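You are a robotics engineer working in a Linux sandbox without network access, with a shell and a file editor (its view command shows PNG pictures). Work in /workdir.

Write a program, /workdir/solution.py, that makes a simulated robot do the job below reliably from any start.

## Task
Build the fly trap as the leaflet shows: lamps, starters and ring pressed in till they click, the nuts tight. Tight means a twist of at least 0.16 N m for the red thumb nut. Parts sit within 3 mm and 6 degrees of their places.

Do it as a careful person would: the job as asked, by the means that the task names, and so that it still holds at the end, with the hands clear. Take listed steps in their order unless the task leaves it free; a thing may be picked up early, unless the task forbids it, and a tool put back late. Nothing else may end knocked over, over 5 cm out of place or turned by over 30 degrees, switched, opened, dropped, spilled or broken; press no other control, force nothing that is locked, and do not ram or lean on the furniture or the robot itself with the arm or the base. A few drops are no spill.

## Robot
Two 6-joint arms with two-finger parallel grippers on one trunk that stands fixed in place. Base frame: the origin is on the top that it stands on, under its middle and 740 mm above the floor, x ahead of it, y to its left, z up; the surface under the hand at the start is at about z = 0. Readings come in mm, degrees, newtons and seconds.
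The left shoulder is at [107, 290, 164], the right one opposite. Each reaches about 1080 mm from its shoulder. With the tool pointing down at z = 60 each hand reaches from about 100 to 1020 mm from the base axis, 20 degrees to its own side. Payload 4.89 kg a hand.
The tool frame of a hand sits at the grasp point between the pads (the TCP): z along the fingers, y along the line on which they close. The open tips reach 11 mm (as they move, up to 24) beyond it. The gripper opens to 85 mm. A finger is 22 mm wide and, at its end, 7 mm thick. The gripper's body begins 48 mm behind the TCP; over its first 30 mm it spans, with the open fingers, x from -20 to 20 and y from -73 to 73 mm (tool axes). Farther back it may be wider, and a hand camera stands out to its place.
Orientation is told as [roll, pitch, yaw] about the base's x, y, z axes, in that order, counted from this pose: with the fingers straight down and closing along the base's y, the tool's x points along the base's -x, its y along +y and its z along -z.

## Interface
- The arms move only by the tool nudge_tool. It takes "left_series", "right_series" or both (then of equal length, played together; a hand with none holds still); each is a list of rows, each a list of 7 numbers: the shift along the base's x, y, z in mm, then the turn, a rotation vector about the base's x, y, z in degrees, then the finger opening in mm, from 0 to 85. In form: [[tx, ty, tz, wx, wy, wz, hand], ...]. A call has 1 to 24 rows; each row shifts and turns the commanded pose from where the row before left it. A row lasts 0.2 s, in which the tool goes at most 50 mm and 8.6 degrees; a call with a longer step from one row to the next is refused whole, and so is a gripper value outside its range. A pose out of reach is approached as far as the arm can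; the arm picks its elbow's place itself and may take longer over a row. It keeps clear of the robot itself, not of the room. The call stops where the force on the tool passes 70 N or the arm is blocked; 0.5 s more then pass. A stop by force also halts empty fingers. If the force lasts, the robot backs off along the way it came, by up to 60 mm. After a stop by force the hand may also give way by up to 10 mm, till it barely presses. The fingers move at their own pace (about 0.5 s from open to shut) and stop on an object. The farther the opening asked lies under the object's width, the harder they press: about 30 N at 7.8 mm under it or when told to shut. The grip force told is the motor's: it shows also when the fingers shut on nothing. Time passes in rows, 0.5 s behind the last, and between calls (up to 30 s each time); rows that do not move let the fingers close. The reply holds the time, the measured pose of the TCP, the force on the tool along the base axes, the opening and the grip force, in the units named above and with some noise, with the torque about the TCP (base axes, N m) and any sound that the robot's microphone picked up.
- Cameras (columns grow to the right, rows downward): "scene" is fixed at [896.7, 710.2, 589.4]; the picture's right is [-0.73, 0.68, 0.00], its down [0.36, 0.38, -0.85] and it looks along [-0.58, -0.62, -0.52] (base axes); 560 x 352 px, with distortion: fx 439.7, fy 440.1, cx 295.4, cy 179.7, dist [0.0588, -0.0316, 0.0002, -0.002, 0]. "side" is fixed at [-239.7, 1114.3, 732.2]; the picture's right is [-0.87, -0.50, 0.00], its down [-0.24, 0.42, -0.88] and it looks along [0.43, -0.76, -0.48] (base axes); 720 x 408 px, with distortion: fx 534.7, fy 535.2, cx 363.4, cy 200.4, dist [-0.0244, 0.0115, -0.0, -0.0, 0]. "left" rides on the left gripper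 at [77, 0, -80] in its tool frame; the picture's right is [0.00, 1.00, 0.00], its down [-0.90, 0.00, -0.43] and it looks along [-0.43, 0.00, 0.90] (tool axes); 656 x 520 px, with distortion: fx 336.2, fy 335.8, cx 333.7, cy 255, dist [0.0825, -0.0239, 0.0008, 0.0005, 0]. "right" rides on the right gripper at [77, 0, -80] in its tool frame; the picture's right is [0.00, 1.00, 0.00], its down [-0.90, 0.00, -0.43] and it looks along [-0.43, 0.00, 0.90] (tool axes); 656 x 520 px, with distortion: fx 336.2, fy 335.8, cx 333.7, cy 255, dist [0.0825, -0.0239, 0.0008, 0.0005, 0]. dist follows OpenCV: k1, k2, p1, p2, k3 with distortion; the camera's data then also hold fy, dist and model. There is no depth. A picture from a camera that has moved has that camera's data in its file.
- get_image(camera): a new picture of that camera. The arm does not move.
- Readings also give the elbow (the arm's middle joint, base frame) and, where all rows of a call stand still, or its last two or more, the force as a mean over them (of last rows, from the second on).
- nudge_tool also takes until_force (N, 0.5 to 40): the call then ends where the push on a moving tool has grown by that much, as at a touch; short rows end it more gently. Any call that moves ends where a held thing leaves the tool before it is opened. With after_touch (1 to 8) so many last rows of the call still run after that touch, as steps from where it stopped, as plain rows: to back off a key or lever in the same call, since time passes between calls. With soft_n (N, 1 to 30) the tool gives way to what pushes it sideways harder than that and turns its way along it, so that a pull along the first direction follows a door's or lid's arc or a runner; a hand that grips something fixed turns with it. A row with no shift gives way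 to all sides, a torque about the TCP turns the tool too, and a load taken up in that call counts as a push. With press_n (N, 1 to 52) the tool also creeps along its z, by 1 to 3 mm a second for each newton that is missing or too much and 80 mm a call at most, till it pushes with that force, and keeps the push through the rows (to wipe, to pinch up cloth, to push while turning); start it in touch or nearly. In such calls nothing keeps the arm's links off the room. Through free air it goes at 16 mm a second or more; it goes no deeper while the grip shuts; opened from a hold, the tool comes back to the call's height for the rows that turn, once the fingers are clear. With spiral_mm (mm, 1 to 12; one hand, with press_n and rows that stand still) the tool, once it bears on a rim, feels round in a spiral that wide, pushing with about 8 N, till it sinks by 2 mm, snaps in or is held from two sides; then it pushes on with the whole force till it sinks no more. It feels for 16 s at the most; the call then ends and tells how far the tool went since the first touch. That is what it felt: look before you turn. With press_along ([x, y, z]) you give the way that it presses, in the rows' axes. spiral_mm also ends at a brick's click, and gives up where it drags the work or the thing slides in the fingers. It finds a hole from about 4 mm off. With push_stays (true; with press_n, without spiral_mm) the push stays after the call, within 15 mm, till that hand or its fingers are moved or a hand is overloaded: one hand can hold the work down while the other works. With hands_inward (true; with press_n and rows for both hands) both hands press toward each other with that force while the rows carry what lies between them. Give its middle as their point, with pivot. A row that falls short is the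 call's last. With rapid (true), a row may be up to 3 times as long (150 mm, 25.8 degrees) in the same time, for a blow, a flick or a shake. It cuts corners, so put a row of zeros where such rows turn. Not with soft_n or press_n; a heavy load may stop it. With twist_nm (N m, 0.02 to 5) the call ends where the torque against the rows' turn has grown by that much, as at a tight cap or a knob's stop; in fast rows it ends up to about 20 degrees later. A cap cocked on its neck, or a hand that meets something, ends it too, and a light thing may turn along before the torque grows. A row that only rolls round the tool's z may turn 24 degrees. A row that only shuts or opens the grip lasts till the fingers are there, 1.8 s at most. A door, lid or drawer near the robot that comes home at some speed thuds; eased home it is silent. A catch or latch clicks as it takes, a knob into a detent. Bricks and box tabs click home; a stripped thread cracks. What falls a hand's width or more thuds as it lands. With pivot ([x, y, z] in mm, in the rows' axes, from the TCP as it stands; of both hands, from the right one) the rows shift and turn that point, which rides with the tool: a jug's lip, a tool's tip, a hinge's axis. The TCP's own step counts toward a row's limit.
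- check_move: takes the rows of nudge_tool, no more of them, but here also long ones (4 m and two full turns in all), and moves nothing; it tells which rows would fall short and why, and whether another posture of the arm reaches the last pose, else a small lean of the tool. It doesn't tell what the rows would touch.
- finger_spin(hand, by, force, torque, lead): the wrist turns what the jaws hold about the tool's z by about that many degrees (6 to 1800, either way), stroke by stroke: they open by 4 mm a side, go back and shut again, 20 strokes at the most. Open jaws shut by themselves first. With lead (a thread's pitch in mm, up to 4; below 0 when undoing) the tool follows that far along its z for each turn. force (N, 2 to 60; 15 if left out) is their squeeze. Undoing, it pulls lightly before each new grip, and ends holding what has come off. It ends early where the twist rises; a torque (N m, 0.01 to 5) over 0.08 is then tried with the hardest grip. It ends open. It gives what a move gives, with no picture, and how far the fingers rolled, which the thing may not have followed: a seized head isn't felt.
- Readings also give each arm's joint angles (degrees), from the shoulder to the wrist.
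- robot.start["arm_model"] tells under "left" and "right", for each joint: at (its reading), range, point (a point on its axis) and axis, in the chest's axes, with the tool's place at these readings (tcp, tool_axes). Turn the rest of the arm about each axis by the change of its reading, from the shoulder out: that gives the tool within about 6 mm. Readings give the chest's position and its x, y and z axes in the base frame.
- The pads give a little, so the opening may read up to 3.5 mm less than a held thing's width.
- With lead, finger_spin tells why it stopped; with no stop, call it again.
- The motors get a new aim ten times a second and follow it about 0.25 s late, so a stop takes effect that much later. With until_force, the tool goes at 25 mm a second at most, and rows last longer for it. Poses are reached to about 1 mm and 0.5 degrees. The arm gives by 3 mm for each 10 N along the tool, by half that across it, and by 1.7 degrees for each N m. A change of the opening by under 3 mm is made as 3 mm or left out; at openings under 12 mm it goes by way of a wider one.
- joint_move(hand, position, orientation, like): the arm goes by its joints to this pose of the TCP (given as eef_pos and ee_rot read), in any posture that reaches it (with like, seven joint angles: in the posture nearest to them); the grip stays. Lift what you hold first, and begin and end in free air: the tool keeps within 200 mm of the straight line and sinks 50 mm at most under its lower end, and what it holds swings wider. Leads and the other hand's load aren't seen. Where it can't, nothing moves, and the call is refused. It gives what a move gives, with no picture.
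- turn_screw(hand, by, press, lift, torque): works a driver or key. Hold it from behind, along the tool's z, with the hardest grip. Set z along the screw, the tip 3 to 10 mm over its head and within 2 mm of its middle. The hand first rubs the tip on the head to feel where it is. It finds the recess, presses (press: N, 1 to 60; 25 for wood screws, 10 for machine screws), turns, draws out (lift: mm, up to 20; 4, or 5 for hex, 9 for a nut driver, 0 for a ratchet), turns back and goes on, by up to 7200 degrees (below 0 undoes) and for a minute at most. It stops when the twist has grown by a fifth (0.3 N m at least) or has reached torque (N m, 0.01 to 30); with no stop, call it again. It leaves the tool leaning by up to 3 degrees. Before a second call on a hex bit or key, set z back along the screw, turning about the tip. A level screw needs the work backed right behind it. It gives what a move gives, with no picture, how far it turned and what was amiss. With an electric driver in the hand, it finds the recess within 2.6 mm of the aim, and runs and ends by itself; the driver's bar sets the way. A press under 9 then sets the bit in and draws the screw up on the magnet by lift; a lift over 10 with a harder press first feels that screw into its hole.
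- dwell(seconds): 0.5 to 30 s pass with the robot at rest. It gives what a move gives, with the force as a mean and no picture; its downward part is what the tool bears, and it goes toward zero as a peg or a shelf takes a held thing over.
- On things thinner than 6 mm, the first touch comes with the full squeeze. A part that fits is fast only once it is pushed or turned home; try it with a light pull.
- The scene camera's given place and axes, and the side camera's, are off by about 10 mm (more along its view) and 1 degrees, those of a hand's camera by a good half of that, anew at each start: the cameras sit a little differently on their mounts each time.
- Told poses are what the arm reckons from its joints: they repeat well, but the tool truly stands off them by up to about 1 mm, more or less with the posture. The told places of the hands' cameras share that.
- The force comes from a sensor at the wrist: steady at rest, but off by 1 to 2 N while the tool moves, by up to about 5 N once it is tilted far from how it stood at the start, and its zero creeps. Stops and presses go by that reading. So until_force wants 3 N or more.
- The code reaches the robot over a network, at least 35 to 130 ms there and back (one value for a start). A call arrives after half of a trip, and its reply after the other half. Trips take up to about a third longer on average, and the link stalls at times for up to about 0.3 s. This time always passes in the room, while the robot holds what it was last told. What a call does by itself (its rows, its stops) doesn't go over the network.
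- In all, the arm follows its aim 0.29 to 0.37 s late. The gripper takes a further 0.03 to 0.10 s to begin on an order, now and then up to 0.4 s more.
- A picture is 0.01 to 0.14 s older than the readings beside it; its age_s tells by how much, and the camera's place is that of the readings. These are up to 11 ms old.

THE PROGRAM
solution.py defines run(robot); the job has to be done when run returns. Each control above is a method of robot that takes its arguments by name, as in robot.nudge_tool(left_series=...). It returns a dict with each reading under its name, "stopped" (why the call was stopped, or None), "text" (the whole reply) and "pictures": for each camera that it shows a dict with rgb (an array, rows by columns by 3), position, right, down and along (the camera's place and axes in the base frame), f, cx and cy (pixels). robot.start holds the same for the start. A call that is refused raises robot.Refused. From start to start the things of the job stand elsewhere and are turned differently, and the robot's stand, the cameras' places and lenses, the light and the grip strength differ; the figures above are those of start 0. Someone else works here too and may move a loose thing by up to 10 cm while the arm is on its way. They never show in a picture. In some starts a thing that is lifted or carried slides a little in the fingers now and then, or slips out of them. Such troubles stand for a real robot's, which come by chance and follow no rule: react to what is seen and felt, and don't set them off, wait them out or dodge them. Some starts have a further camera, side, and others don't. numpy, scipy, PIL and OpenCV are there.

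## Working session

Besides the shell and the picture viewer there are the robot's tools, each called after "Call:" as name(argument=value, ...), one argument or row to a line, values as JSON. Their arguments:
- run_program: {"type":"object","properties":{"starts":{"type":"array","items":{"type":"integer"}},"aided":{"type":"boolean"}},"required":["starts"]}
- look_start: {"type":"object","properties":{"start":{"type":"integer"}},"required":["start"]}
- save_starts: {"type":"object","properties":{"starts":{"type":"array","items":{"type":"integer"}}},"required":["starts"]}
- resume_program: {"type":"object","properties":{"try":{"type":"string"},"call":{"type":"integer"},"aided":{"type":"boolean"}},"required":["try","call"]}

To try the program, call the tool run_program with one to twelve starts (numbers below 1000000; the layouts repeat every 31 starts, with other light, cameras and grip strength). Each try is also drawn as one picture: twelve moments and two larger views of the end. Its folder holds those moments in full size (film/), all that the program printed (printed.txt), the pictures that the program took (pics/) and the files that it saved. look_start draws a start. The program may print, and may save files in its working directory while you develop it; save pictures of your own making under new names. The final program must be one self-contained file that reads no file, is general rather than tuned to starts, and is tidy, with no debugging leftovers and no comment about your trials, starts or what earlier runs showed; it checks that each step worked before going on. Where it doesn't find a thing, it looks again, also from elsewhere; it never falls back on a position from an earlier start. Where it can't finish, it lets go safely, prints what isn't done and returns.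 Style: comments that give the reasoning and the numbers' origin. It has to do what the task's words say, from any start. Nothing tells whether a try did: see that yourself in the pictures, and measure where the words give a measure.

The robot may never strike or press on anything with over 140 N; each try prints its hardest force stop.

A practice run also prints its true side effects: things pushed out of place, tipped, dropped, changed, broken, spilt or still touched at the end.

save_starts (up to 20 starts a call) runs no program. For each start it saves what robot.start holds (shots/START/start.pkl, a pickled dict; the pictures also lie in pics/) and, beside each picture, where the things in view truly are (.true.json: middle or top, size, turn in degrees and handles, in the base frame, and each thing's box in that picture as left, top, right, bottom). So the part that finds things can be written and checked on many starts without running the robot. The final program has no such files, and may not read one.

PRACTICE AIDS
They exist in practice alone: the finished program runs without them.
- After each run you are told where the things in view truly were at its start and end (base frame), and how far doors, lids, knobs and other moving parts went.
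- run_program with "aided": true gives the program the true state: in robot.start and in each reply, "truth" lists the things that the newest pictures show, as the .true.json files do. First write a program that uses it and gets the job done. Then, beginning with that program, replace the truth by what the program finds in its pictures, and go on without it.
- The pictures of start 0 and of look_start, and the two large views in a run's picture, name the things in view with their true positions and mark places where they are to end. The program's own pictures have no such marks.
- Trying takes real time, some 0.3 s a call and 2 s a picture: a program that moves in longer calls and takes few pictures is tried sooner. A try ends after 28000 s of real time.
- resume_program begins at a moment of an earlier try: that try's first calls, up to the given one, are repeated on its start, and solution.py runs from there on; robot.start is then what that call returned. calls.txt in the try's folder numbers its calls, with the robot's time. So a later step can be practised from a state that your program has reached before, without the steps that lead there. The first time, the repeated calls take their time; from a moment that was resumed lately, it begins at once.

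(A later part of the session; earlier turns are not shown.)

```bash
cd /workdir && cat src/e_arms.py src/f_paths.py
```

```text
# ----------------------------------------------------------------------------
# Moving one arm
# ----------------------------------------------------------------------------
FAST = 46.0             # mm a row, just under the 50 that a row may go
DEGREES_PER_MM = 0.175  # a row of 46 mm may turn by 8 degrees, just under the limit of 8.6
MOST_ROWS = 24
SLIP = 24.0             # mm that a part can slide down the pads and still be held


class Trouble(Exception):
    """A step did not go as meant. Whoever catches it looks again and tries anew."""


class NoWay(Trouble):
    """An arm can't get to where it should be; nothing was touched."""


class Gone(Trouble):
    """A thing is not where it was thought to be: it was moved, or it slipped out of the fingers."""

    def __init__(self, thing, why):
        super().__init__(f"the {thing.kind} {why}")
        self.thing = thing


class Lost(Exception):
    """Trying again won't help."""


def step_between(start, end):
    """Shift and rotation vector from one pose to another, as a row wants them."""
    return np.r_[end[:3, 3] - start[:3, 3], rotation_between(start, end)]


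def stepped(pose, step):
    return frame(pose[:3, 3] + step[:3], turn(*step[3:])[:3, :3] @ pose[:3, :3])


def effort(start, end):
    """Length of a move in mm, where a turn counts as the shift that takes as long."""
    step = step_between(start, end)
    return max(norm(step[:3]), norm(step[3:]) / DEGREES_PER_MM)


def straight(start, end, spacing):
    step = step_between(start, end)
    return [stepped(start, part * step) for part in np.linspace(0, 1, 2 + int(effort(start, end) / spacing))]


def resampled(poses, pace):
    """Poses at most `pace` apart along a path. Long rows start and end gently, or the lagging arm cuts corners."""
    ends = np.r_[0, np.cumsum([effort(a, b) + 1e-6 for a, b in zip(poses, poses[1:])])]
    for count in itertools.count(math.ceil(ends[-1] / pace)):
        rank = np.minimum(np.arange(count), np.arange(count)[::-1])
        shares = np.minimum(1, (rank + 0.7) / 1.7) if pace > 10 else np.ones(count)
        if shares.sum() * pace >= ends[-1]:
            break
    places = np.interp(np.cumsum(shares) / shares.sum() * ends[-1], ends, np.arange(len(poses)))
    before = np.minimum(places.astype(int), len(poses) - 2)
    return [stepped(poses[k], (place - k) * step_between(poses[k], poses[k + 1])) for k, place in zip(before, places)]


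class Arm:
    """One arm with its gripper and camera. `tool` is its measured pose, and `aim` the pose that rows start from."""

    def __init__(self, robot, name, sign):
        self.robot, self.name, self.sign = robot, name, sign
        self.other = None
        self.camera_fix = np.zeros(6)       # how the camera truly sits on its mount
        self.held = self.hold = None        # the thing in the fingers, and how it was taken
        self.grip = None                    # its pose in the tool frame
        self.sounds = ""
        self.read(robot.start)
        self.aim, self.asked = self.tool, self.opening

    def read(self, reply):
        def told(what):
            return np.array(reply[f"{self.name}_{what}"], float)

        self.tool = frame(told("eef_pos"), Rotation.from_euler("xyz", told("ee_rot"), degrees=True).as_matrix()) @ DOWN
        self.opening = float(np.clip(told("opening"), 0, 85))
        self.force = told("mean force" if f"{self.name}_mean force" in reply else "ft_force")
        self.torque = told("wrist_torque")
        self.posture = Posture(self.sign, np.delete(told("joint angles"), 2))    # the third reading is a dummy
        if self.held:
            self.held.pose = self.tool @ self.grip

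    def call(self, control, **arguments):
        try:
            reply = getattr(self.robot, control)(**arguments)
        except self.robot.Refused as refusal:
            raise Trouble(f"{control} was refused: {refusal}") from refusal
        self.read(reply)
        self.other.read(reply)
        self.sounds += reply["text"]
        return reply

    def nudge(self, steps, **options):
        """Plays these steps; returns why the call was stopped, or None."""
        rows = [[float(value) for value in (*step, self.asked)] for step in steps]
        stopped = self.call("nudge_tool", **{f"{self.name}_series": rows}, **options)["stopped"]
        for step in steps:
            self.aim = stepped(self.aim, step)
        # The joints stick, and scatter the tool by half a millimetre about its aim. Making up for all of that
        # in the next move would double the scatter, so only a part of it is believed.
        lost = stopped or effort(self.aim, self.tool) > 5
        self.aim = stepped(self.aim, (1.0 if lost else 0.3) * step_between(self.aim, self.tool))
        if self.held and (self.opening < 0.3 * self.hold.width or "left the tool" in (stopped or "")):
            thing, self.held = self.held, None
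            raise Gone(thing, "slipped out of the fingers")
        return stopped

    def follow(self, legs, pace=FAST, **options):
        """Runs along paths of poses, with a short rest between them; returns why it was stopped, or None."""
        steps = []
        for leg in legs:
            poses = [leg[0]] + resampled(leg, pace)
            steps += [np.zeros(6)] * bool(steps) + [step_between(a, b) for a, b in zip(poses, poses[1:])]
        for part in np.array_split(steps, math.ceil(len(steps) / MOST_ROWS)):
            stopped = self.nudge(part, **options)
            if stopped:
                return stopped
        return None

    def glide(self, goal, pace=20.0):
        """Goes straight through free air."""
        stopped = self.follow([[self.aim, goal]], pace)
        if stopped or effort(self.tool, goal) > 10:
            raise Trouble(f"the {self.name} arm did not arrive ({stopped or 'out of reach'})")

    def objection(self, poses):
        """Why the robot would fall short on its way through these poses, or "" if it wouldn't."""
        if not self.held and abs(self.opening - self.asked) > 5:    # it reckons with the fingers as they stand
            self.open_to(self.asked)
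        poses = [self.aim] + poses
        rows = [[float(value) for value in (*step_between(a, b), self.asked)] for a, b in zip(poses, poses[1:])]
        try:
            text = self.robot.check_move(**{f"{self.name}_series": rows})["text"]
        except self.robot.Refused as refusal:
            return str(refusal)
        return text if "fall short" in text else ""

    def feel(self, goal, force, pace):
        """Goes straight until the push has grown by `force`; tells whether it did."""
        return bool(self.follow([[self.aim, goal]], pace, until_force=force))

    def open_to(self, opening):
        self.asked = float(np.clip(opening, 0, 85))
        self.nudge([np.zeros(6)])

    def body(self, opening=None):
        """The hand and what it holds, in the tool frame."""
        opening = self.opening if opening is None else opening
        boxes = finger_boxes(opening) + hand_boxes(opening)
        return boxes + self.held.shape.boxes.at(self.grip) if self.held else boxes

    def travelling_body(self):
        """Empty fingers go to the opening asked within a move's first rows. A load may slide down unnoticed."""
        if self.held:
            return self.body() + self.held.shape.boxes.at(shift(z=SLIP - 8) @ self.grip)
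        return self.body(self.asked)

    def look(self):
        self.nudge(np.zeros((2, 6)))    # after a move the arm creeps on for most of a second
        picture = self.robot.get_image(camera=self.name)["pictures"][self.name]
        # The camera's told axes are steadier than the tool's angles, which come rounded to 0.1 degree.
        axes = Rotation.from_matrix(np.column_stack([picture[key] for key in ("right", "down", "along")]))
        tool = frame(self.tool[:3, 3], axes.as_matrix() @ MOUNT[:3, :3].T)
        shot = Shot(picture, tool @ MOUNT @ displaced(self.camera_fix), tool, self.opening)
        shot.arm = self
        # What the robot itself hides; the camera's own box is the hand's last.
        shot.robot = (self.posture.boxes()[:5] + self.other.posture.boxes()
                      + (finger_boxes(self.opening) + hand_boxes(self.opening)[:-1]).at(tool)
                      + (finger_boxes(self.other.opening) + hand_boxes(self.other.opening)).at(self.other.tool))
        return shot

    def tool_for_eye(self, eye):
        return eye @ inv(MOUNT @ displaced(self.camera_fix))
# ----------------------------------------------------------------------------
# Finding a way. The robot keeps clear of itself but not of the room, so every path is checked here first.
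# ----------------------------------------------------------------------------
TRAVEL_GAP = 14.0   # mm kept in fast moves, which lag and cut corners by several mm
LINK_GAP = 8.0      # mm more for the arms' links, whose outlines are only roughly known
SELF_GAP = 12.0     # mm more between the robot's own parts, as check_move wants it
JOINT_WEIGHTS = np.array([1, 1, 0.8, 0.5, 0.5, 0.4])    # about as the lengths that the joints move


class Space:
    """What an arm must keep clear of: these boxes, and the other arm in a given posture."""

    def __init__(self, boxes, other_posture, other_body=None):
        self.fixed = boxes
        # Without a body, the other arm is taken to give way, and only its column counts.
        self.balls = other_posture.balls(0, 1)
        if other_body is not None:
            self.balls = np.vstack([self.balls, other_posture.balls(1) + [0, 0, 0, SELF_GAP]])
        self.hand = Boxes() if other_body is None else other_body.at(other_posture.tool)

    def gap(self, posture, body, enough=40.0):
        """The least gap of an arm whose hand and load are `body`, looked for up to `enough`."""
        if posture is None:
            return -math.inf
        hand, links = body.at(posture.tool), posture.balls(1)
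        rough = min(self.fixed.gap_to_balls(links), self.hand.gap_to_balls(links) - SELF_GAP,
                    ball_gap(links, self.balls), hand.gap_to_balls(self.balls),
                    hand.gap_to_balls(posture.balls(0, 6)), ball_gap(posture.balls(5), posture.balls(0, 3)))
        return min(rough - LINK_GAP, hand.gap(self.fixed + self.hand, enough))

    def least_gap(self, sign, poses, body, enough=40.0, give_up=0.0):
        """The least gap along a path of tool poses; a jump in the joints counts as no way at all."""
        least, last = enough, None
        for pose in poses:
            posture = Posture.reaching(sign, pose)
            if posture is None or (last is not None and abs(posture.joints - last.joints).max() > 30):
                return -math.inf
            least, last = min(least, self.gap(posture, body, enough)), posture
            if least < give_up:
                break
        return least


def swing(start, end):
    """Joint angles on the straight line between two sets of them, so close that no link moves over 35 mm."""
    return np.linspace(start, end, 2 + int((abs(end - start) * JOINT_WEIGHTS).max() / 2.5))


def swung(sign, start, end):
    return [Posture(sign, joints).tool for joints in swing(start, end)]


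def raised(posture, height):
    """The posture with the tool lifted straight up to this height, or as near to it as the arm reaches."""
    for lift in np.arange(height - posture.tool[2, 3], 10, -40):
        higher = Posture.reaching(posture.sign, shift(z=lift) @ posture.tool)
        if higher:
            return higher
    return posture


def explore(is_free, starts, ends):
    """Joint angles that lead from one of the starts to one of the ends, or None. Two trees grow toward angles
    picked at random and toward each other (RRT-Connect); then the corners that can be cut are dropped."""
    def grow(tree, toward, most):
        chain = min(tree, key=lambda chain: norm((chain[-1] - toward) * JOINT_WEIGHTS))
        steps = list(itertools.takewhile(is_free, swing(chain[-1], toward)[1:most]))
        tree += [chain + steps[-1:]] * bool(steps)
        return chain + steps[-1:]

    trees, chance = ([[joints] for joints in starts], [[joints] for joints in ends]), np.random.default_rng(0)
    for attempt in range(160):
        middle = starts[-1] + chance.random() * (ends[-1] - starts[-1])
        aim = middle + chance.normal(0, 0.6 + attempt / 160, 6) * [35, 25, 25, 25, 15, 40]
        one = grow(trees[attempt % 2], np.clip(aim, JOINT_LOW + 1, JOINT_HIGH - 1), 14)
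        two = grow(trees[1 - attempt % 2], one[-1], 100)
        if np.allclose(one[-1], two[-1]):
            rest = (one + two[-2::-1])[::-1 if attempt % 2 else 1]
            corners = [rest.pop(0)]
            while rest:
                far = next(k for k in range(len(rest) - 1, -1, -1) if not k or all(map(is_free, swing(corners[-1], rest[k]))))
                corners, rest = corners + [rest[far]], rest[far + 1:]
            return corners
    return None


def find_way(space, start, end, body):
    """Legs of tool poses from one posture to another, or None. It tries the direct way, then ways over the
    top of everything, then detours."""
    def leg(a, b, poses):
        # Near its ends a way may be as tight as those ends are.
        need = min(TRAVEL_GAP, tightest if a is start or b is end else TRAVEL_GAP)
        return poses if space.least_gap(start.sign, poses, body, need + 1, need) >= need else None

    def upright_leg(a, b):
        return [] if a is b else leg(a, b, straight(a.tool, b.tool, 20))

    def across(a, b):
        return leg(a, b, straight(a.tool, b.tool, 25)) or leg(a, b, swung(a.sign, a.joints, b.joints))

    def is_free(joints):
        posture = Posture.reaching(start.sign, Posture(start.sign, joints).tool)
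        return posture and abs(posture.joints - joints).max() < 1 and space.gap(posture, body, 15) >= TRAVEL_GAP

    gaps = space.gap(start, body), space.gap(end, body)
    if gaps[0] < -6 or gaps[1] <= 0:
        return None
    tightest = max(1.0, min(gaps) - 1.5)
    if tightest >= TRAVEL_GAP - 1.5 or effort(start.tool, end.tool) < 60:
        direct = across(start, end)
        if direct:
            return [direct]
    ups, downs = [start], [end]
    for height in (100, 170, 240, 310, 390, 480):
        up, down = raised(start, height), raised(end, height)
        rise, sink = upright_leg(start, up), upright_leg(down, end)
        ups += [up] * bool(rise)
        downs += [down] * bool(sink)
        middle = height > 200 and rise is not None and sink is not None and across(up, down)
        if middle:
            return [poses for poses in (rise, middle, sink) if poses]
    corners = explore(is_free, [up.joints for up in ups], [down.joints for down in downs])
    if not corners:
        return None
    middle = [swung(start.sign, a, b) for a, b in zip(corners, corners[1:])]
    legs = [straight(start.tool, middle[0][0], 20), *middle, straight(middle[-1][-1], end.tool, 20)]
    return [poses for poses in legs if effort(poses[0], poses[-1]) > 1]


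def parking_places(arm):
    """Postures with the hand high and hanging down, those that point outward and ahead first.
    The last shape is slim enough to stand beside the wall."""
    roll = np.clip(arm.posture.joints[5], -100, 100)
    return [Posture(arm.sign, [pan, shoulder, elbow, shoulder + elbow, 90, roll])
            for pan in (-10, 15, -35, -60, 45, -80, 75, -100, -125, -150, 105, 135)
            for shoulder, elbow in ((-20, 95), (-35, 115), (5, 70), (-20, 52))]


class Workshop:
    """Both arms and all that is known to stand on the table."""

    def __init__(self, robot):
        self.left, self.right = Arm(robot, "left", 1), Arm(robot, "right", -1)
        self.left.other, self.right.other = self.right, self.left
        self.arms = [self.left, self.right]
        self.things, self.base = [], None
        # Until they are seen, the wall is taken to be as near as the right arm's foot allows,
        # and all room up to the height of the trap and of the leaflet counts as taken.
        self.wall = -505.0
        tiles = Boxes.spanning(*[(x, 800, y, y + 200, 0, z) for x, z in ((245, 130), (290, 180), (560, 270))
                                 for y in range(-800, 800, 200)])
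        shoulders = np.vstack([arm.posture.balls(0, 2) for arm in self.arms])    # where these are, nothing stands
        self.unseen = tiles[[k for k in range(len(tiles)) if tiles[[k]].gap_to_balls(shoulders) > 20]]
        self.objection = ""     # the robot's, to the last move that was checked
        self.setbacks = 0       # in the present step

    def table(self):
        return TABLE_NEAR, TABLE_FAR, self.wall, self.wall + TABLE_WIDTH

    def standing(self, but=()):
        return [thing for thing in self.things if thing not in (self.left.held, self.right.held, *but)]

    def load_of(self, support):
        return [thing for thing in self.standing() if thing.support is support]

    def moved(self, support, change):
        """Notes that a thing has moved, with all that stands on it."""
        for thing in [support] + self.load_of(support):
            thing.pose = thing.rested = change @ thing.pose

    def boxes(self, but=(), top=0.0):
        room = Boxes.spanning((-900, 1200, -900, 900, -60, top), (-900, 1500, -1200, self.wall, 0, 1500))
        return sum((thing.boxes() for thing in self.standing(but)), room + MAST + self.unseen)

    def blinds(self, but=()):
        return sum((thing.boxes() for thing in self.things if thing not in but), Boxes())

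    def space(self, arm, but=(), other_gives_way=False, top=0.0):
        return Space(self.boxes(but, top), arm.other.posture, None if other_gives_way else arm.other.body())

    def way(self, arm, goal, other_posture):
        """Legs to a posture while the other arm stands like that, or None."""
        return find_way(Space(self.boxes(), other_posture, arm.other.body()), arm.posture, goal, arm.travelling_body())

    def go(self, arm, goal, then=()):
        """Travels with the other arm where it is; tells whether there was a way. The robot has the last word
        on its own body, also for the tool poses that come next."""
        legs = [[arm.aim, goal.tool]] if effort(arm.tool, goal.tool) < 3 else self.way(arm, goal, arm.other.posture)
        if not legs:
            return False
        poses = [pose for leg in legs for pose in leg[1:]]
        self.objection = arm.objection(poses[::-math.ceil(len(poses) / (MOST_ROWS - len(then)))][::-1] + list(then))
        if self.objection:
            return False
        legs[0][0] = arm.aim
        stopped = arm.follow(legs)
        if stopped or effort(arm.tool, goal.tool) > 15:
            raise Trouble(f"the {arm.name} arm did not arrive ({stopped or 'out of reach'})")
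        return True

    def parkings(self, arm, postures, body):
        """Where the other arm can wait while this one takes these postures; the tight places come last."""
        other, boxes, tight = arm.other, self.boxes(), []
        spaces = [Space(boxes, posture, body) for posture in postures]
        for place in parking_places(other):
            gaps = list(itertools.takewhile(lambda gap: gap > 5, (space.gap(place, other.body()) for space in spaces)))
            if len(gaps) == len(spaces) and min(gaps) > 18:
                yield place
            elif len(gaps) == len(spaces):
                tight.append(place)
        yield from tight

    def travel(self, arm, tool, then=()):
        """Brings the tool to a pose. The other arm gives way if need be, also for the poses that come next."""
        postures = [Posture.reaching(arm.sign, pose) for pose in (tool, *then)]
        if not all(postures):
            raise NoWay(f"out of the {arm.name} arm's reach")
        apart, body = Space(Boxes(), arm.other.posture, arm.other.body()), arm.travelling_body()
        self.objection = ""
        if all(apart.gap(posture, body) > 4 for posture in postures) and self.go(arm, postures[0], then):
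            return
        for parked in (False, True):    # the arm may itself bar the other's way out
            if "robot's body" in self.objection or (parked and not self.park(arm)):
                break
            for place in itertools.islice(self.parkings(arm, postures, body), 6):
                if self.way(arm, postures[0], place) and self.go(arm.other, place):
                    if self.go(arm, postures[0], then):
                        return
                    if "robot's body" in self.objection:
                        break
        raise NoWay(f"no way for the {arm.name} arm")

    def park(self, arm):
        free = (place for place in parking_places(arm) if self.space(arm).gap(place, arm.body()) > 18)
        return any(self.go(arm, place) for place in itertools.islice(free, 8))
```

```bash
cd /workdir && cat src/g_finding.py src/h_survey.py src/i_holds.py
```

```text
# ----------------------------------------------------------------------------
# Finding things: colour on a map of the table gives a guess, the edges give the pose
# ----------------------------------------------------------------------------
# Hue range (degrees) and saturation range of each material, once the table has been balanced to grey.
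COLOURS = {"red": (-12, 10, 0.35, 1), "orange": (13, 26, 0.55, 1), "wood": (26, 38, 0.3, 0.8),
           "green": (120, 165, 0.25, 1), "blue": (218, 250, 0.14, 1), "cream": (5, 55, 0.06, 0.2)}
STANDING = np.eye(4)


def lying(tilt, at, height):
    """A part on its side, tipped by `tilt`, with the point `at` mm up its axis this high over the origin."""
    return shift(z=height) @ turn(y=tilt) @ shift(z=-at)


# Colour, the pieces of the shape that have it, and the ways in which the thing rests on the table.
LOOKS = {
    "base": ("cream", [17], [STANDING]), "roof": ("cream", [0], [STANDING]), "easel": ("cream", [0], [STANDING]),
    **{kind: ("wood", [0], [STANDING]) for kind in ("panel rack", "post rack", "panel board", "post board", "block")},
    "tray": ("orange", [0, 1], [STANDING]), "nut": ("red", [0], [STANDING, lying(90, 7.5, 11.6)]),
    "lamp": ("blue", [2, 3], [lying(93, 64, 7.6)]), "starter": ("green", [0], [lying(90, 18, 10.5), STANDING]),
    "ring": ("dark", [0, 1, 2], [lying(101.5, 33, 5.8)]),
}


def covered(shot, boxes):
    """Mask of the picture's pixels that these boxes cover."""
    mask = np.zeros((shot.height, shot.width), np.uint8)
    lattice = np.array(list(itertools.product(np.linspace(-1, 1, 4), repeat=3)))
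    seen = boxes.at(inv(shot.eye))
    for middle, half, axes in zip(seen.middles, seen.halves, seen.axes):
        points = (lattice * half) @ axes.T + middle
        points = points[points[:, 2] > 8]
        if len(points) > 2:
            cv2.fillConvexPoly(mask, cv2.convexHull(np.rint(shot.pixels(points)).astype(np.int32)), 1)
    return mask > 0


def colour_votes(shot, colour):
    """For each pixel: 1 where it has this colour, -1 on the bare table, 0 on anything else."""
    hue, saturation, value = cv2.split(cv2.cvtColor(cv2.GaussianBlur(shot.rgb, (0, 0), 0.7), cv2.COLOR_RGB2HSV))
    if colour == "dark":
        has = (value < 0.55) & (saturation < 0.3)
    else:
        first, last, least, most = COLOURS[colour]
        has = ((hue - first) % 360 < last - first) & (saturation > least) & (saturation <= most)
        has &= value > (0.85 if colour == "cream" else 0.2)
    return np.where(has, 1, np.where((saturation < 0.1) & (value > 0.6), -1, 0)).astype(np.float32)


def vote_map(shots, colour, blinds, xs, ys, level):
    """The shots' votes on a grid at this height. Steep views weigh most, as tall things smear in flat ones."""
    grid = np.stack([*np.meshgrid(xs, ys, indexing="ij"), np.full((len(xs), len(ys)), level)], -1)
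    votes, weights = np.zeros((2, len(xs), len(ys)), np.float32)
    for shot in shots:
        seen = apply(inv(shot.eye), grid)
        pixels = shot.pixels(seen).astype(np.float32)
        free = (~covered(shot, shot.robot + blinds)).astype(np.float32)
        layers = cv2.remap(np.dstack([colour_votes(shot, colour) * free, free]), pixels, None, cv2.INTER_LINEAR)
        weight = (seen[..., 2] > 20) * ((shot.eye[2, 3] - level) / norm(seen, axis=-1)) ** 6
        votes += layers[..., 0] * weight
        weights += layers[..., 1] * weight
    return votes / np.maximum(weights, 1e-4)


def stencil(pieces, pose, cell, radius):
    """The pieces seen from above: their inside sums to 1, and a rim around them to -0.5."""
    size = math.ceil(radius / cell) + 4
    inside = np.zeros((2 * size + 1, 2 * size + 1), np.uint8)
    for piece in pieces:
        points = piece.line if isinstance(piece, Tube) else piece.points
        spots = np.rint((apply(pose, points)[:, 1::-1] / cell + size) * 16).astype(np.int32)
        if isinstance(piece, Tube):
            cv2.polylines(inside, [spots], True, 1, max(1, round(1.6 * piece.radius / cell)), shift=4)
        else:
            cv2.fillConvexPoly(inside, cv2.convexHull(spots), 1, shift=4)
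    rim = cv2.dilate(inside, np.ones((7, 7), np.uint8)) - inside
    return (inside / inside.sum() - 0.5 * rim / rim.sum()).astype(np.float32)


def guesses(kind, shots, blinds, area):
    """Poses at which the colour's outline fits the kind, best first, with the grid's cell and angle step."""
    colour, which, rests = LOOKS[kind]
    pieces = [SHAPES[kind].pieces[k] for k in which]
    found = []
    for rest in rests:
        points = apply(rest, np.vstack([p.line if isinstance(p, Tube) else p.points for p in pieces]))
        radius = norm(points[:, :2], axis=1).max() + 4
        cell = float(np.clip(radius / 24, 1.5, 5))
        step = 360 / (4 * math.ceil(min(radius / cell, 30) / 2.5))
        xs, ys = np.arange(area[0], area[1], cell), np.arange(area[2], area[3], cell)
        votes = vote_map(shots, colour, blinds, xs, ys, 0.25 * points[:, 2].min() + 0.75 * points[:, 2].max())
        angles = np.arange(0, 360, step)
        stencils = [stencil(pieces, turn(z=angle) @ rest, cell, radius) for angle in angles]
        size = len(stencils[0]) // 2
        # Only the patches that have some of the colour are worth matching.
        patches = cv2.dilate((cv2.blur(np.maximum(votes, 0), (4, 4)) > 0.4).astype(np.uint8), np.ones((size, size)))
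        padded = np.pad(votes, size)
        for j0, i0, wide, high, _ in cv2.connectedComponentsWithStats(patches)[2][1:]:
            patch = padded[i0:i0 + high + 2 * size, j0:j0 + wide + 2 * size]
            scores = np.array([cv2.matchTemplate(patch, s, cv2.TM_CCORR) for s in stencils])
            peaks = scores == maximum_filter(scores, (int(70 / step) | 1, size | 1, size | 1), mode="wrap")
            found += [(scores[k, i, j], shift(xs[i0 + i], ys[j0 + j]) @ turn(z=angles[k]) @ rest, cell, step)
                      for k, i, j in np.argwhere(peaks & (scores > 0.55))]
    return sorted(found, key=lambda guess: -guess[0])


def moved_about(pivot, values):
    return frame(pivot) @ displaced(values) @ frame(-pivot)


def fit_resting(thing, shots, blinds, reach=0.0, angle=0.0, sigma=None):
    """Fits a thing that lies or stands where it is thought to, within `reach` mm and `angle` degrees, as the first
    shot sees it. The others may differ by 1 mm, as the two arms do. It moves the thing there and returns the fit."""
    def job(k, shot):
        def place(values):
            slack = values[3 + 3 * k:6 + 3 * k] if k else np.zeros(3)
            return seen @ moved_about(middle + slack, values) @ frame(slack) @ pose

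        seen = inv(shot.eye)
        return shot, thing.shape, place, (shot.robot + blinds).at(seen)

    pose, middle = thing.pose, thing.middle()
    sweep = {k: (span, span / steps) for k, span, steps in ((0, reach, 8), (1, reach, 8), (5, angle, 5)) if span}
    sigma = sigma or (10 + reach, 10 + reach, 0.4, 0.15, 0.15, 10 + angle)
    fit = Fit([job(k, shot) for k, shot in enumerate(shots)], [*sigma] + [0.8] * (3 * len(shots) - 3), sweep)
    thing.pose = moved_about(middle, fit.values) @ pose
    return fit


def best_views(thing, shots, blinds, count):
    """The shots that show most of the thing, and largest."""
    def worth(shot):
        points = thing.boxes().grown(-2).corners()
        points = points[points[:, 2] >= np.median(points[:, 2])]
        free = shot.inside(shot.project(points), 3) & ~(shot.robot + blinds).hide(shot.eye[:3, 3], points).any(0)
        return free.mean() ** 2 / norm(shot.eye[:3, 3] - thing.middle())

    worths = [worth(shot) for shot in shots]
    return [shots[k] for k in np.argsort(worths)[::-1][:count] if worths[k] > 0.3 * max(worths)]


def find(kind, count, shots, known, area, sigma=None):
    """Up to `count` things of this kind in the area that aren't among the known ones."""
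    blinds = sum((thing.boxes() for thing in known), Boxes())
    tried = []
    for score, pose, cell, step in guesses(kind, shots, blinds, area)[:6 + 8 * count]:
        thing = Thing(kind, pose)
        views = best_views(thing, shots, blinds, 4 if kind in RACKS else 2)
        if views:
            fit = fit_resting(thing, views, blinds, 3 * cell, step, sigma)
            if fit.count >= 15 and fit.share > 0.55:
                tried.append((fit.share + 0.3 * score, thing))
    found = []
    for _, thing in sorted(tried, key=lambda entry: -entry[0]):
        if len(found) < count and thing.boxes().gap(sum((other.boxes() for other in found), blinds)) > -4:
            found.append(thing)
    return found
# ----------------------------------------------------------------------------
# The survey of the table, and the cameras' calibration on the base
# ----------------------------------------------------------------------------
# Large things come first: once they are known, they can't be mistaken for the small ones.
KIT = {"roof": 1, "easel": 1, "panel rack": 1, "post rack": 1, "tray": 1, "lamp": 2, "starter": 2, "nut": 4,
       "block": 1, "ring": 1}
UNCALIBRATED = (20, 20, 15, 1.5, 1.5, 15)    # a mount is off by up to 15 mm and 1 degree


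def eye_on(target, azimuth, tilt, distance):
    """A camera pose that looks at the target, toward this heading and `tilt` degrees off straight down."""
    return frame(target) @ turn(z=azimuth) @ turn(y=-tilt) @ DOWN @ turn(z=90) @ shift(z=-distance)


def view(shop, arm, eye):
    """A shot from this camera pose, or None where the arm can't get there."""
    tool = arm.tool_for_eye(eye)
    if shop.space(arm, other_gives_way=True).gap(Posture.reaching(arm.sign, tool), arm.body(85)) < TRAVEL_GAP:
        return None
    if not arm.held:
        arm.asked = 85.0    # open fingers leave the middle of the picture free
    try:
        shop.travel(arm, tool)
    except NoWay:
        return None
    return arm.look()


def measure_table(shop, shot):
    """The table's left edge stands out against the dark floor; the wall runs along its right edge."""
    ys = np.arange(380, 950, 2.0)
    floor = vote_map([shot], "dark", Boxes(), np.arange(60, 460, 8.0), ys, 0).mean(0)
    edge = np.cumsum(floor).argmin()
    if floor[edge:edge + 30].mean() > 0.3:
        shop.wall = min(shop.wall, ys[edge] - TABLE_WIDTH + 12)
        return True
    return False


def calibrate(shop, arm):
    """Finds how the camera sits on its mount. Seen from all round, the base's many edges only stay in one place
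    if the mount is right; the hand's own finger pads tie the camera to the tool."""
    base, deck = shop.base, apply(shop.base.pose, (0, 0, DECK))
    shots, sightings = [], []
    for aside, azimuth, tilt, distance in (((0, 0), 0, 0, 290), ((40, 0), 0, 38, 290), ((0, 0), -75, 20, 290),
                                           ((0, 90), -20, 10, 330), ((0, -90), 20, 20, 330), ((0, 0), 90, 22, 290)):
        target = deck + [aside[0], arm.sign * aside[1], 0]
        shot = view(shop, arm, eye_on(target, arm.sign * azimuth, tilt, distance))
        if shot is None:
            continue
        seen = inv(shot.eye) @ base.pose
        pivot = apply(seen, (0, 0, DECK))
        fit = Fit([(shot, base.shape, lambda v: moved_about(pivot, v) @ seen, shot.robot.at(inv(shot.eye)))],
                  (20, 20, 20, 2, 2, 2), {0: (24, 1.2), 1: (24, 1.2), 2: (20, 4)})
        if fit.share > 0.75:
            shots.append(shot)
            sightings.append(moved_about(pivot, fit.values) @ seen)
    if len(shots) < 4:
        raise Trouble(f"the {arm.name} camera did not see the base often enough to be calibrated")

    def placed(values):
        return moved_about(deck, (*values[6:9], 0, 0, values[9])) @ level

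    def seen_in(shot):
        return lambda values: inv(shot.tool @ MOUNT @ displaced(values[:6])) @ placed(values)

    def misfit(values):
        corners = rectangle(60, 100, DECK)
        return np.ravel([apply(seen_in(s)(values), corners) - apply(seen, corners) for s, seen in zip(shots, sightings)])

    level = shift(*base.pose[:2, 3]) @ turn(z=heading(base.pose[:3, 0]))
    jobs = [(shot, base.shape, seen_in(shot), shot.robot.at(inv(shot.eye))) for shot in shots]
    jobs += [(shot, pads_shape(shot.opening), lambda v: inv(MOUNT @ displaced(v[:6])), Boxes()) for shot in shots[:2]]
    fit = Fit(jobs, (15, 15, 15, 2, 2, 2, 30, 30, 1.0, 5), start=least_squares(misfit, np.zeros(10)).x)
    if min(fit.shares[:len(shots)]) < 0.7:
        raise Trouble(f"the {arm.name} camera's views of the base disagree")
    arm.camera_fix, base.pose = fit.values[:6], placed(fit.values)
    return shots


def lookouts(shop):
    """Camera poses that between them show the whole table, the most telling first.
    The later ones peer in between the arms' feet, and behind the racks and the base."""
    middle = shop.wall + TABLE_WIDTH / 2
    for arm, x, y, azimuth, tilt in (
            (shop.left, 480, middle + 290, 0, 0), (shop.right, 330, middle - 300, 0, 0),
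            (shop.left, 200, 250, -60, 0), (shop.right, 200, -250, 60, 0), (shop.left, 620, middle + 100, 0, 20),
            (shop.right, 130, 250, 90, 25), (shop.left, 130, -250, -90, 25), (shop.left, 480, middle + 500, 0, 0),
            (shop.left, 380, middle - 450, -70, 25), (shop.right, 420, middle - 420, -30, 15),
            (shop.left, 330, middle + 200, -90, 0), (shop.right, 330, middle, 90, 0)):
        yield arm, eye_on((x, y, 0), azimuth, tilt, 500)


def first_look(shop):
    """Measures the table, finds the base and calibrates both cameras; returns all the shots taken."""
    for arm in shop.arms:
        arm.glide(shift(z=max(5.0, 380 - arm.tool[2, 3])) @ arm.tool, FAST)
    shots = []
    for y in (420, 560, 300):
        shots.append(view(shop, shop.left, eye_on((300, y, 0), 0, 0, 540)))
        if shots[-1] and measure_table(shop, shots[-1]):
            break
    middle = shop.wall + TABLE_WIDTH / 2
    for x, y in ((340, 40), (340, 220), (480, 40), (340, -150)):
        shots.append(view(shop, shop.left, eye_on((x, middle + y, 0), 0, 0, 520)))
        found = shots[-1] and find("base", 1, shots[-1:], [], shop.table(), UNCALIBRATED)
        if found:
            shop.base = found[0]
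            break
    else:
        raise Trouble("the base is nowhere to be seen")
    shop.things.append(shop.base)
    shots = [shot for shot in shots if shot] + calibrate(shop, shop.left) + calibrate(shop, shop.right)
    for shot in shots:
        shot.eye = shot.tool @ MOUNT @ displaced(shot.arm.camera_fix)
    return shots


def survey(shop):
    """Finds everything on the table, taking further views for as long as something is missing."""
    shop.things = []
    shots = first_look(shop)
    missing = dict(KIT)
    for count, (arm, eye) in enumerate(lookouts(shop)):
        shot = view(shop, arm, eye)
        shots += [shot] * bool(shot)
        if count == 0 or not shot:
            continue
        for kind in KIT:
            if missing[kind]:
                found = find(kind, missing[kind], shots, shop.things, shop.table())
                missing[kind] -= len(found)
                for thing in found:
                    (first, _), *load = RACKS.get(kind, [(kind, STANDING)])
                    board = Thing(first, thing.pose)
                    shop.things += [board] + [Thing(part, thing.pose @ pose, board) for part, pose in load]
        if not any(missing.values()):
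            break
    if any(missing[kind] for kind in ("easel", *RACKS)):
        raise Trouble("the racks and the leaflet were not all found, so the arms can't be moved safely")
    shop.unseen = Boxes()


def close_look(shop, points, azimuths, tilts, distances, but=(), arms=None):
    """A shot that shows these points, from the first free one of the viewpoints, or None."""
    points = np.array(points, float)
    target, blinds = points.mean(0), shop.blinds(but).grown(-0.5)
    arms = arms or sorted((arm for arm in shop.arms if not arm.held), key=lambda arm: -arm.sign * target[1])
    ranks = itertools.product(*(enumerate(choices) for choices in (azimuths, tilts, distances)))
    for (_, azimuth), (_, tilt), (_, distance) in sorted(ranks, key=lambda trio: sum(rank for rank, _ in trio)):
        eye = eye_on(target, azimuth, tilt, distance)
        if blinds.hide(eye[:3, 3], points).any(0).mean() < 0.2:
            for arm in arms:
                shot = view(shop, arm, eye)
                if shot and shot.robot.hide(shot.eye[:3, 3], points).any(0).mean() < 0.2:
                    return shot
    return None
# ----------------------------------------------------------------------------
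# Ways to hold the parts
# ----------------------------------------------------------------------------
class Hold:
    """The pads pinch `width` mm at the point `at` of a part, closing along `across` and coming from `coming`.
    The fingertips go `depth` mm past that point, which lies `aside` mm off the pads' middle line.
    `pose` is the tool's pose in the part's frame."""

    def __init__(self, at, coming, across, width, depth, aside, play, cost):
        self.at, self.width, self.depth, self.cost = np.array(at, float), width, depth, cost
        self.for_fitting = False    # whether the part can be put in its place like this
        self.opening = min(85.0, max(13.0, width + 2 * play))    # under 12 mm the fingers swing wide first
        ahead, across = -unit(np.array(coming, float)), unit(np.array(across, float))
        axes = np.column_stack([np.cross(across, ahead), across, ahead])
        self.pose = frame(self.at, axes) @ shift(-aside, 0, depth - tip_reach(width))
        self.way_in = -Z            # where the hand comes from, in the tool frame

    def tool(self, thing, before=0.0):
        """The tool's pose on this thing, or so many mm before it gets there."""
        return thing.pose @ self.pose @ frame(before * self.way_in)


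def holds_around(at, upward, across, width, depth, leans, cost=0.0, plays=(7.0, 3.0), room=math.inf):
    """Holds from `upward`, leaning about the closing line by each angle, with the camera on either side.
    Where the table lies `room` mm under the pinch, the tips stay 2 mm above it."""
    holds = []
    for lean, side, play in itertools.product(leans, (1, -1), plays):
        coming = apply(turn(*(lean * np.array(across, float))), upward)
        # A leaning finger dips its corner, 8 mm off its middle, lower than its tip. If the tip then fell short of
        # going 4.5 mm past the pinch, it would squirt the part out; so the pinch moves toward that corner.
        sine, cosine = abs(math.sin(math.radians(lean))), math.cos(math.radians(lean))
        aside = np.clip((min(depth, 4.5) * cosine + 8 * sine - (room - 2)) / sine, 0, 7) if lean else 0.0
        reach = min(depth, (room - 2 - (8 - aside) * sine) / cosine)
        holds.append(Hold(at, coming, side * np.array(across), width, reach, -side * np.sign(lean) * aside, play,
                          cost + abs(lean) / 12 + (play < plays[0]) * 2.5))
    return holds


LEANS = (0, -12, 12, -25, 25, -38, 38, -50, 50)    # the steep ones reach in under the arms' own shoulders
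NUT_PINCH = (0, 0, 9)


def holds_from_above(kind):
    """Holds on a part that stands as it will in the trap."""
    if kind == "tray":
        holds = holds_around((-54.5, 0, 11), Z, Y, 14, 8, (-10, 0, -22, -35), room=11)
    elif kind == "roof":
        holds = holds_around((0, 0, 15), Z, X, 44, 8, LEANS[:5], room=11)
    elif kind == "card":
        holds = holds_around((0, 0, 93), Z, X, 3, 13, LEANS[:3], plays=(6.0,))
    elif kind.endswith("grille"):
        holds = holds_around((0, 0, 99), Z, X, 4, 13, LEANS[:3], plays=(6.0,))
    elif kind == "post":
        holds = [hold for across in (X, Y) for hold in holds_around((0, 0, 97), Z, across, 20, 15, LEANS[:3])]
    elif kind == "lamp":
        holds = holds_around((0, 0, 78), Z, X, 12, 18, (0,))
    elif kind == "ring":
        holds = holds_around((0, 0, 34), Z, X, 6.6, 13, (0,))
    elif kind == "starter":
        holds = holds_around((0, 0, 27), Z, X, 21, 10, (0,))
    elif kind == "block":
        holds = [hold for across in (X, Y) for hold in holds_around((0, 0, 12), Z, across, 39, 8, LEANS, room=12)]
    else:
        holds = [hold for angle in range(0, 180, 30)
                 for hold in holds_around(NUT_PINCH, Z, apply(turn(z=angle), X), 23.5, 4, LEANS, room=9)]
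    for hold in holds:
        hold.for_fitting = True
    return holds


# Where the first hand takes a part that lies on its side, leaving its top end free: (height on the axis, width).
LOW_PINCHES = {"lamp": [(18.5, 36), (43, 26.8)], "starter": [(3, 21)], "ring": [(-1, 10), (-3.5, 10), (-6, 10)],
               "post": [(40, 20)], "nut": [(7.5, 23.5)]}
# Further places, good enough to carry it to a better spot.
OTHER_PINCHES = {"lamp": [(60, 26.8), (18.5, 36), (85, 26.8)], "starter": [(18, 21), (32, 21)], "ring": [(33, 34.4)],
                 "post": [(70, 20)], "nut": [(7.5, 23.5)]}


def is_upright(thing):
    return thing.pose[2, 2] > 0.95


def holds_from_the_side(thing, pinches, leans, cost=0):
    """Holds on a part that lies on its side, from whichever side is up."""
    upward = thing.pose[2, :3] * [1, 1, 0]
    if thing.kind in ("lamp", "ring"):
        upward = X * np.sign(upward[0])
    across = unit(np.cross(Z, upward))
    holds = [hold for rank, (height, width) in enumerate(pinches)
             for hold in holds_around((0, 0, height), thing.pose[2, :3], across, width, 9, leans, cost + rank,
                                      room=apply(thing.pose, (0, 0, height))[2])]
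    # The pads must not land on a wider piece beside the pinch: the lamp's housing or the ring's collar.
    return [hold for hold in holds if thing.kind not in ("lamp", "ring")
            or finger_boxes(hold.width + 1).grown([2, 0, 0]).at(hold.pose).gap(thing.shape.boxes) > 0]


def holds_for_passing(thing, cost=0):
    return holds_from_the_side(thing, LOW_PINCHES[thing.kind], LEANS[:7], cost)


def drawn_back(holds, upward):
    """The moderately leaning holds, 6 mm farther back along the table, for a part that lies close to an arm's foot."""
    shorter = []
    for hold in map(copy.copy, holds):
        back = upward * (hold.pose[:3, 2] @ upward) - hold.pose[:3, 2]
        if 0.3 < norm(back) < 0.7:
            hold.pose, hold.cost, hold.for_fitting = frame(6 * unit(back)) @ hold.pose, hold.cost + 1.5, False
            shorter.append(hold)
    return shorter


def holds_for_carrying(thing):
    upward = thing.pose[2, :3]
    if is_upright(thing):
        holds = holds_from_above(thing.kind)
    else:
        holds = holds_from_the_side(thing, OTHER_PINCHES[thing.kind], LEANS) + holds_for_passing(thing, cost=1)
        if thing.kind == "starter":    # by its two ends
            holds += holds_around((0, 0, 18), upward, Z, 36, 9, LEANS, cost=1, room=10.5)
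    if thing.kind == "tray":    # by one of its walls, which are 3 to 7 mm thick
        for x, y, across in ((38.5, 0, X), (0, 43.5, Y), (0, -43.5, Y)):
            holds += holds_around((x, y, 12), Z, across, 5.5, 8, LEANS[:7], cost=1, plays=(6.0,), room=9)
    return holds + drawn_back(holds, upward) if thing.kind in ("nut", "starter") else holds


def turned_alike(kind):
    """The turns about its own axis that leave a part the same."""
    step = {"tray": 360, "post": 90, "nut": 30, "starter": 30}.get(kind, 180)
    return [turn(z=angle) for angle in range(0, 360, step)]
```

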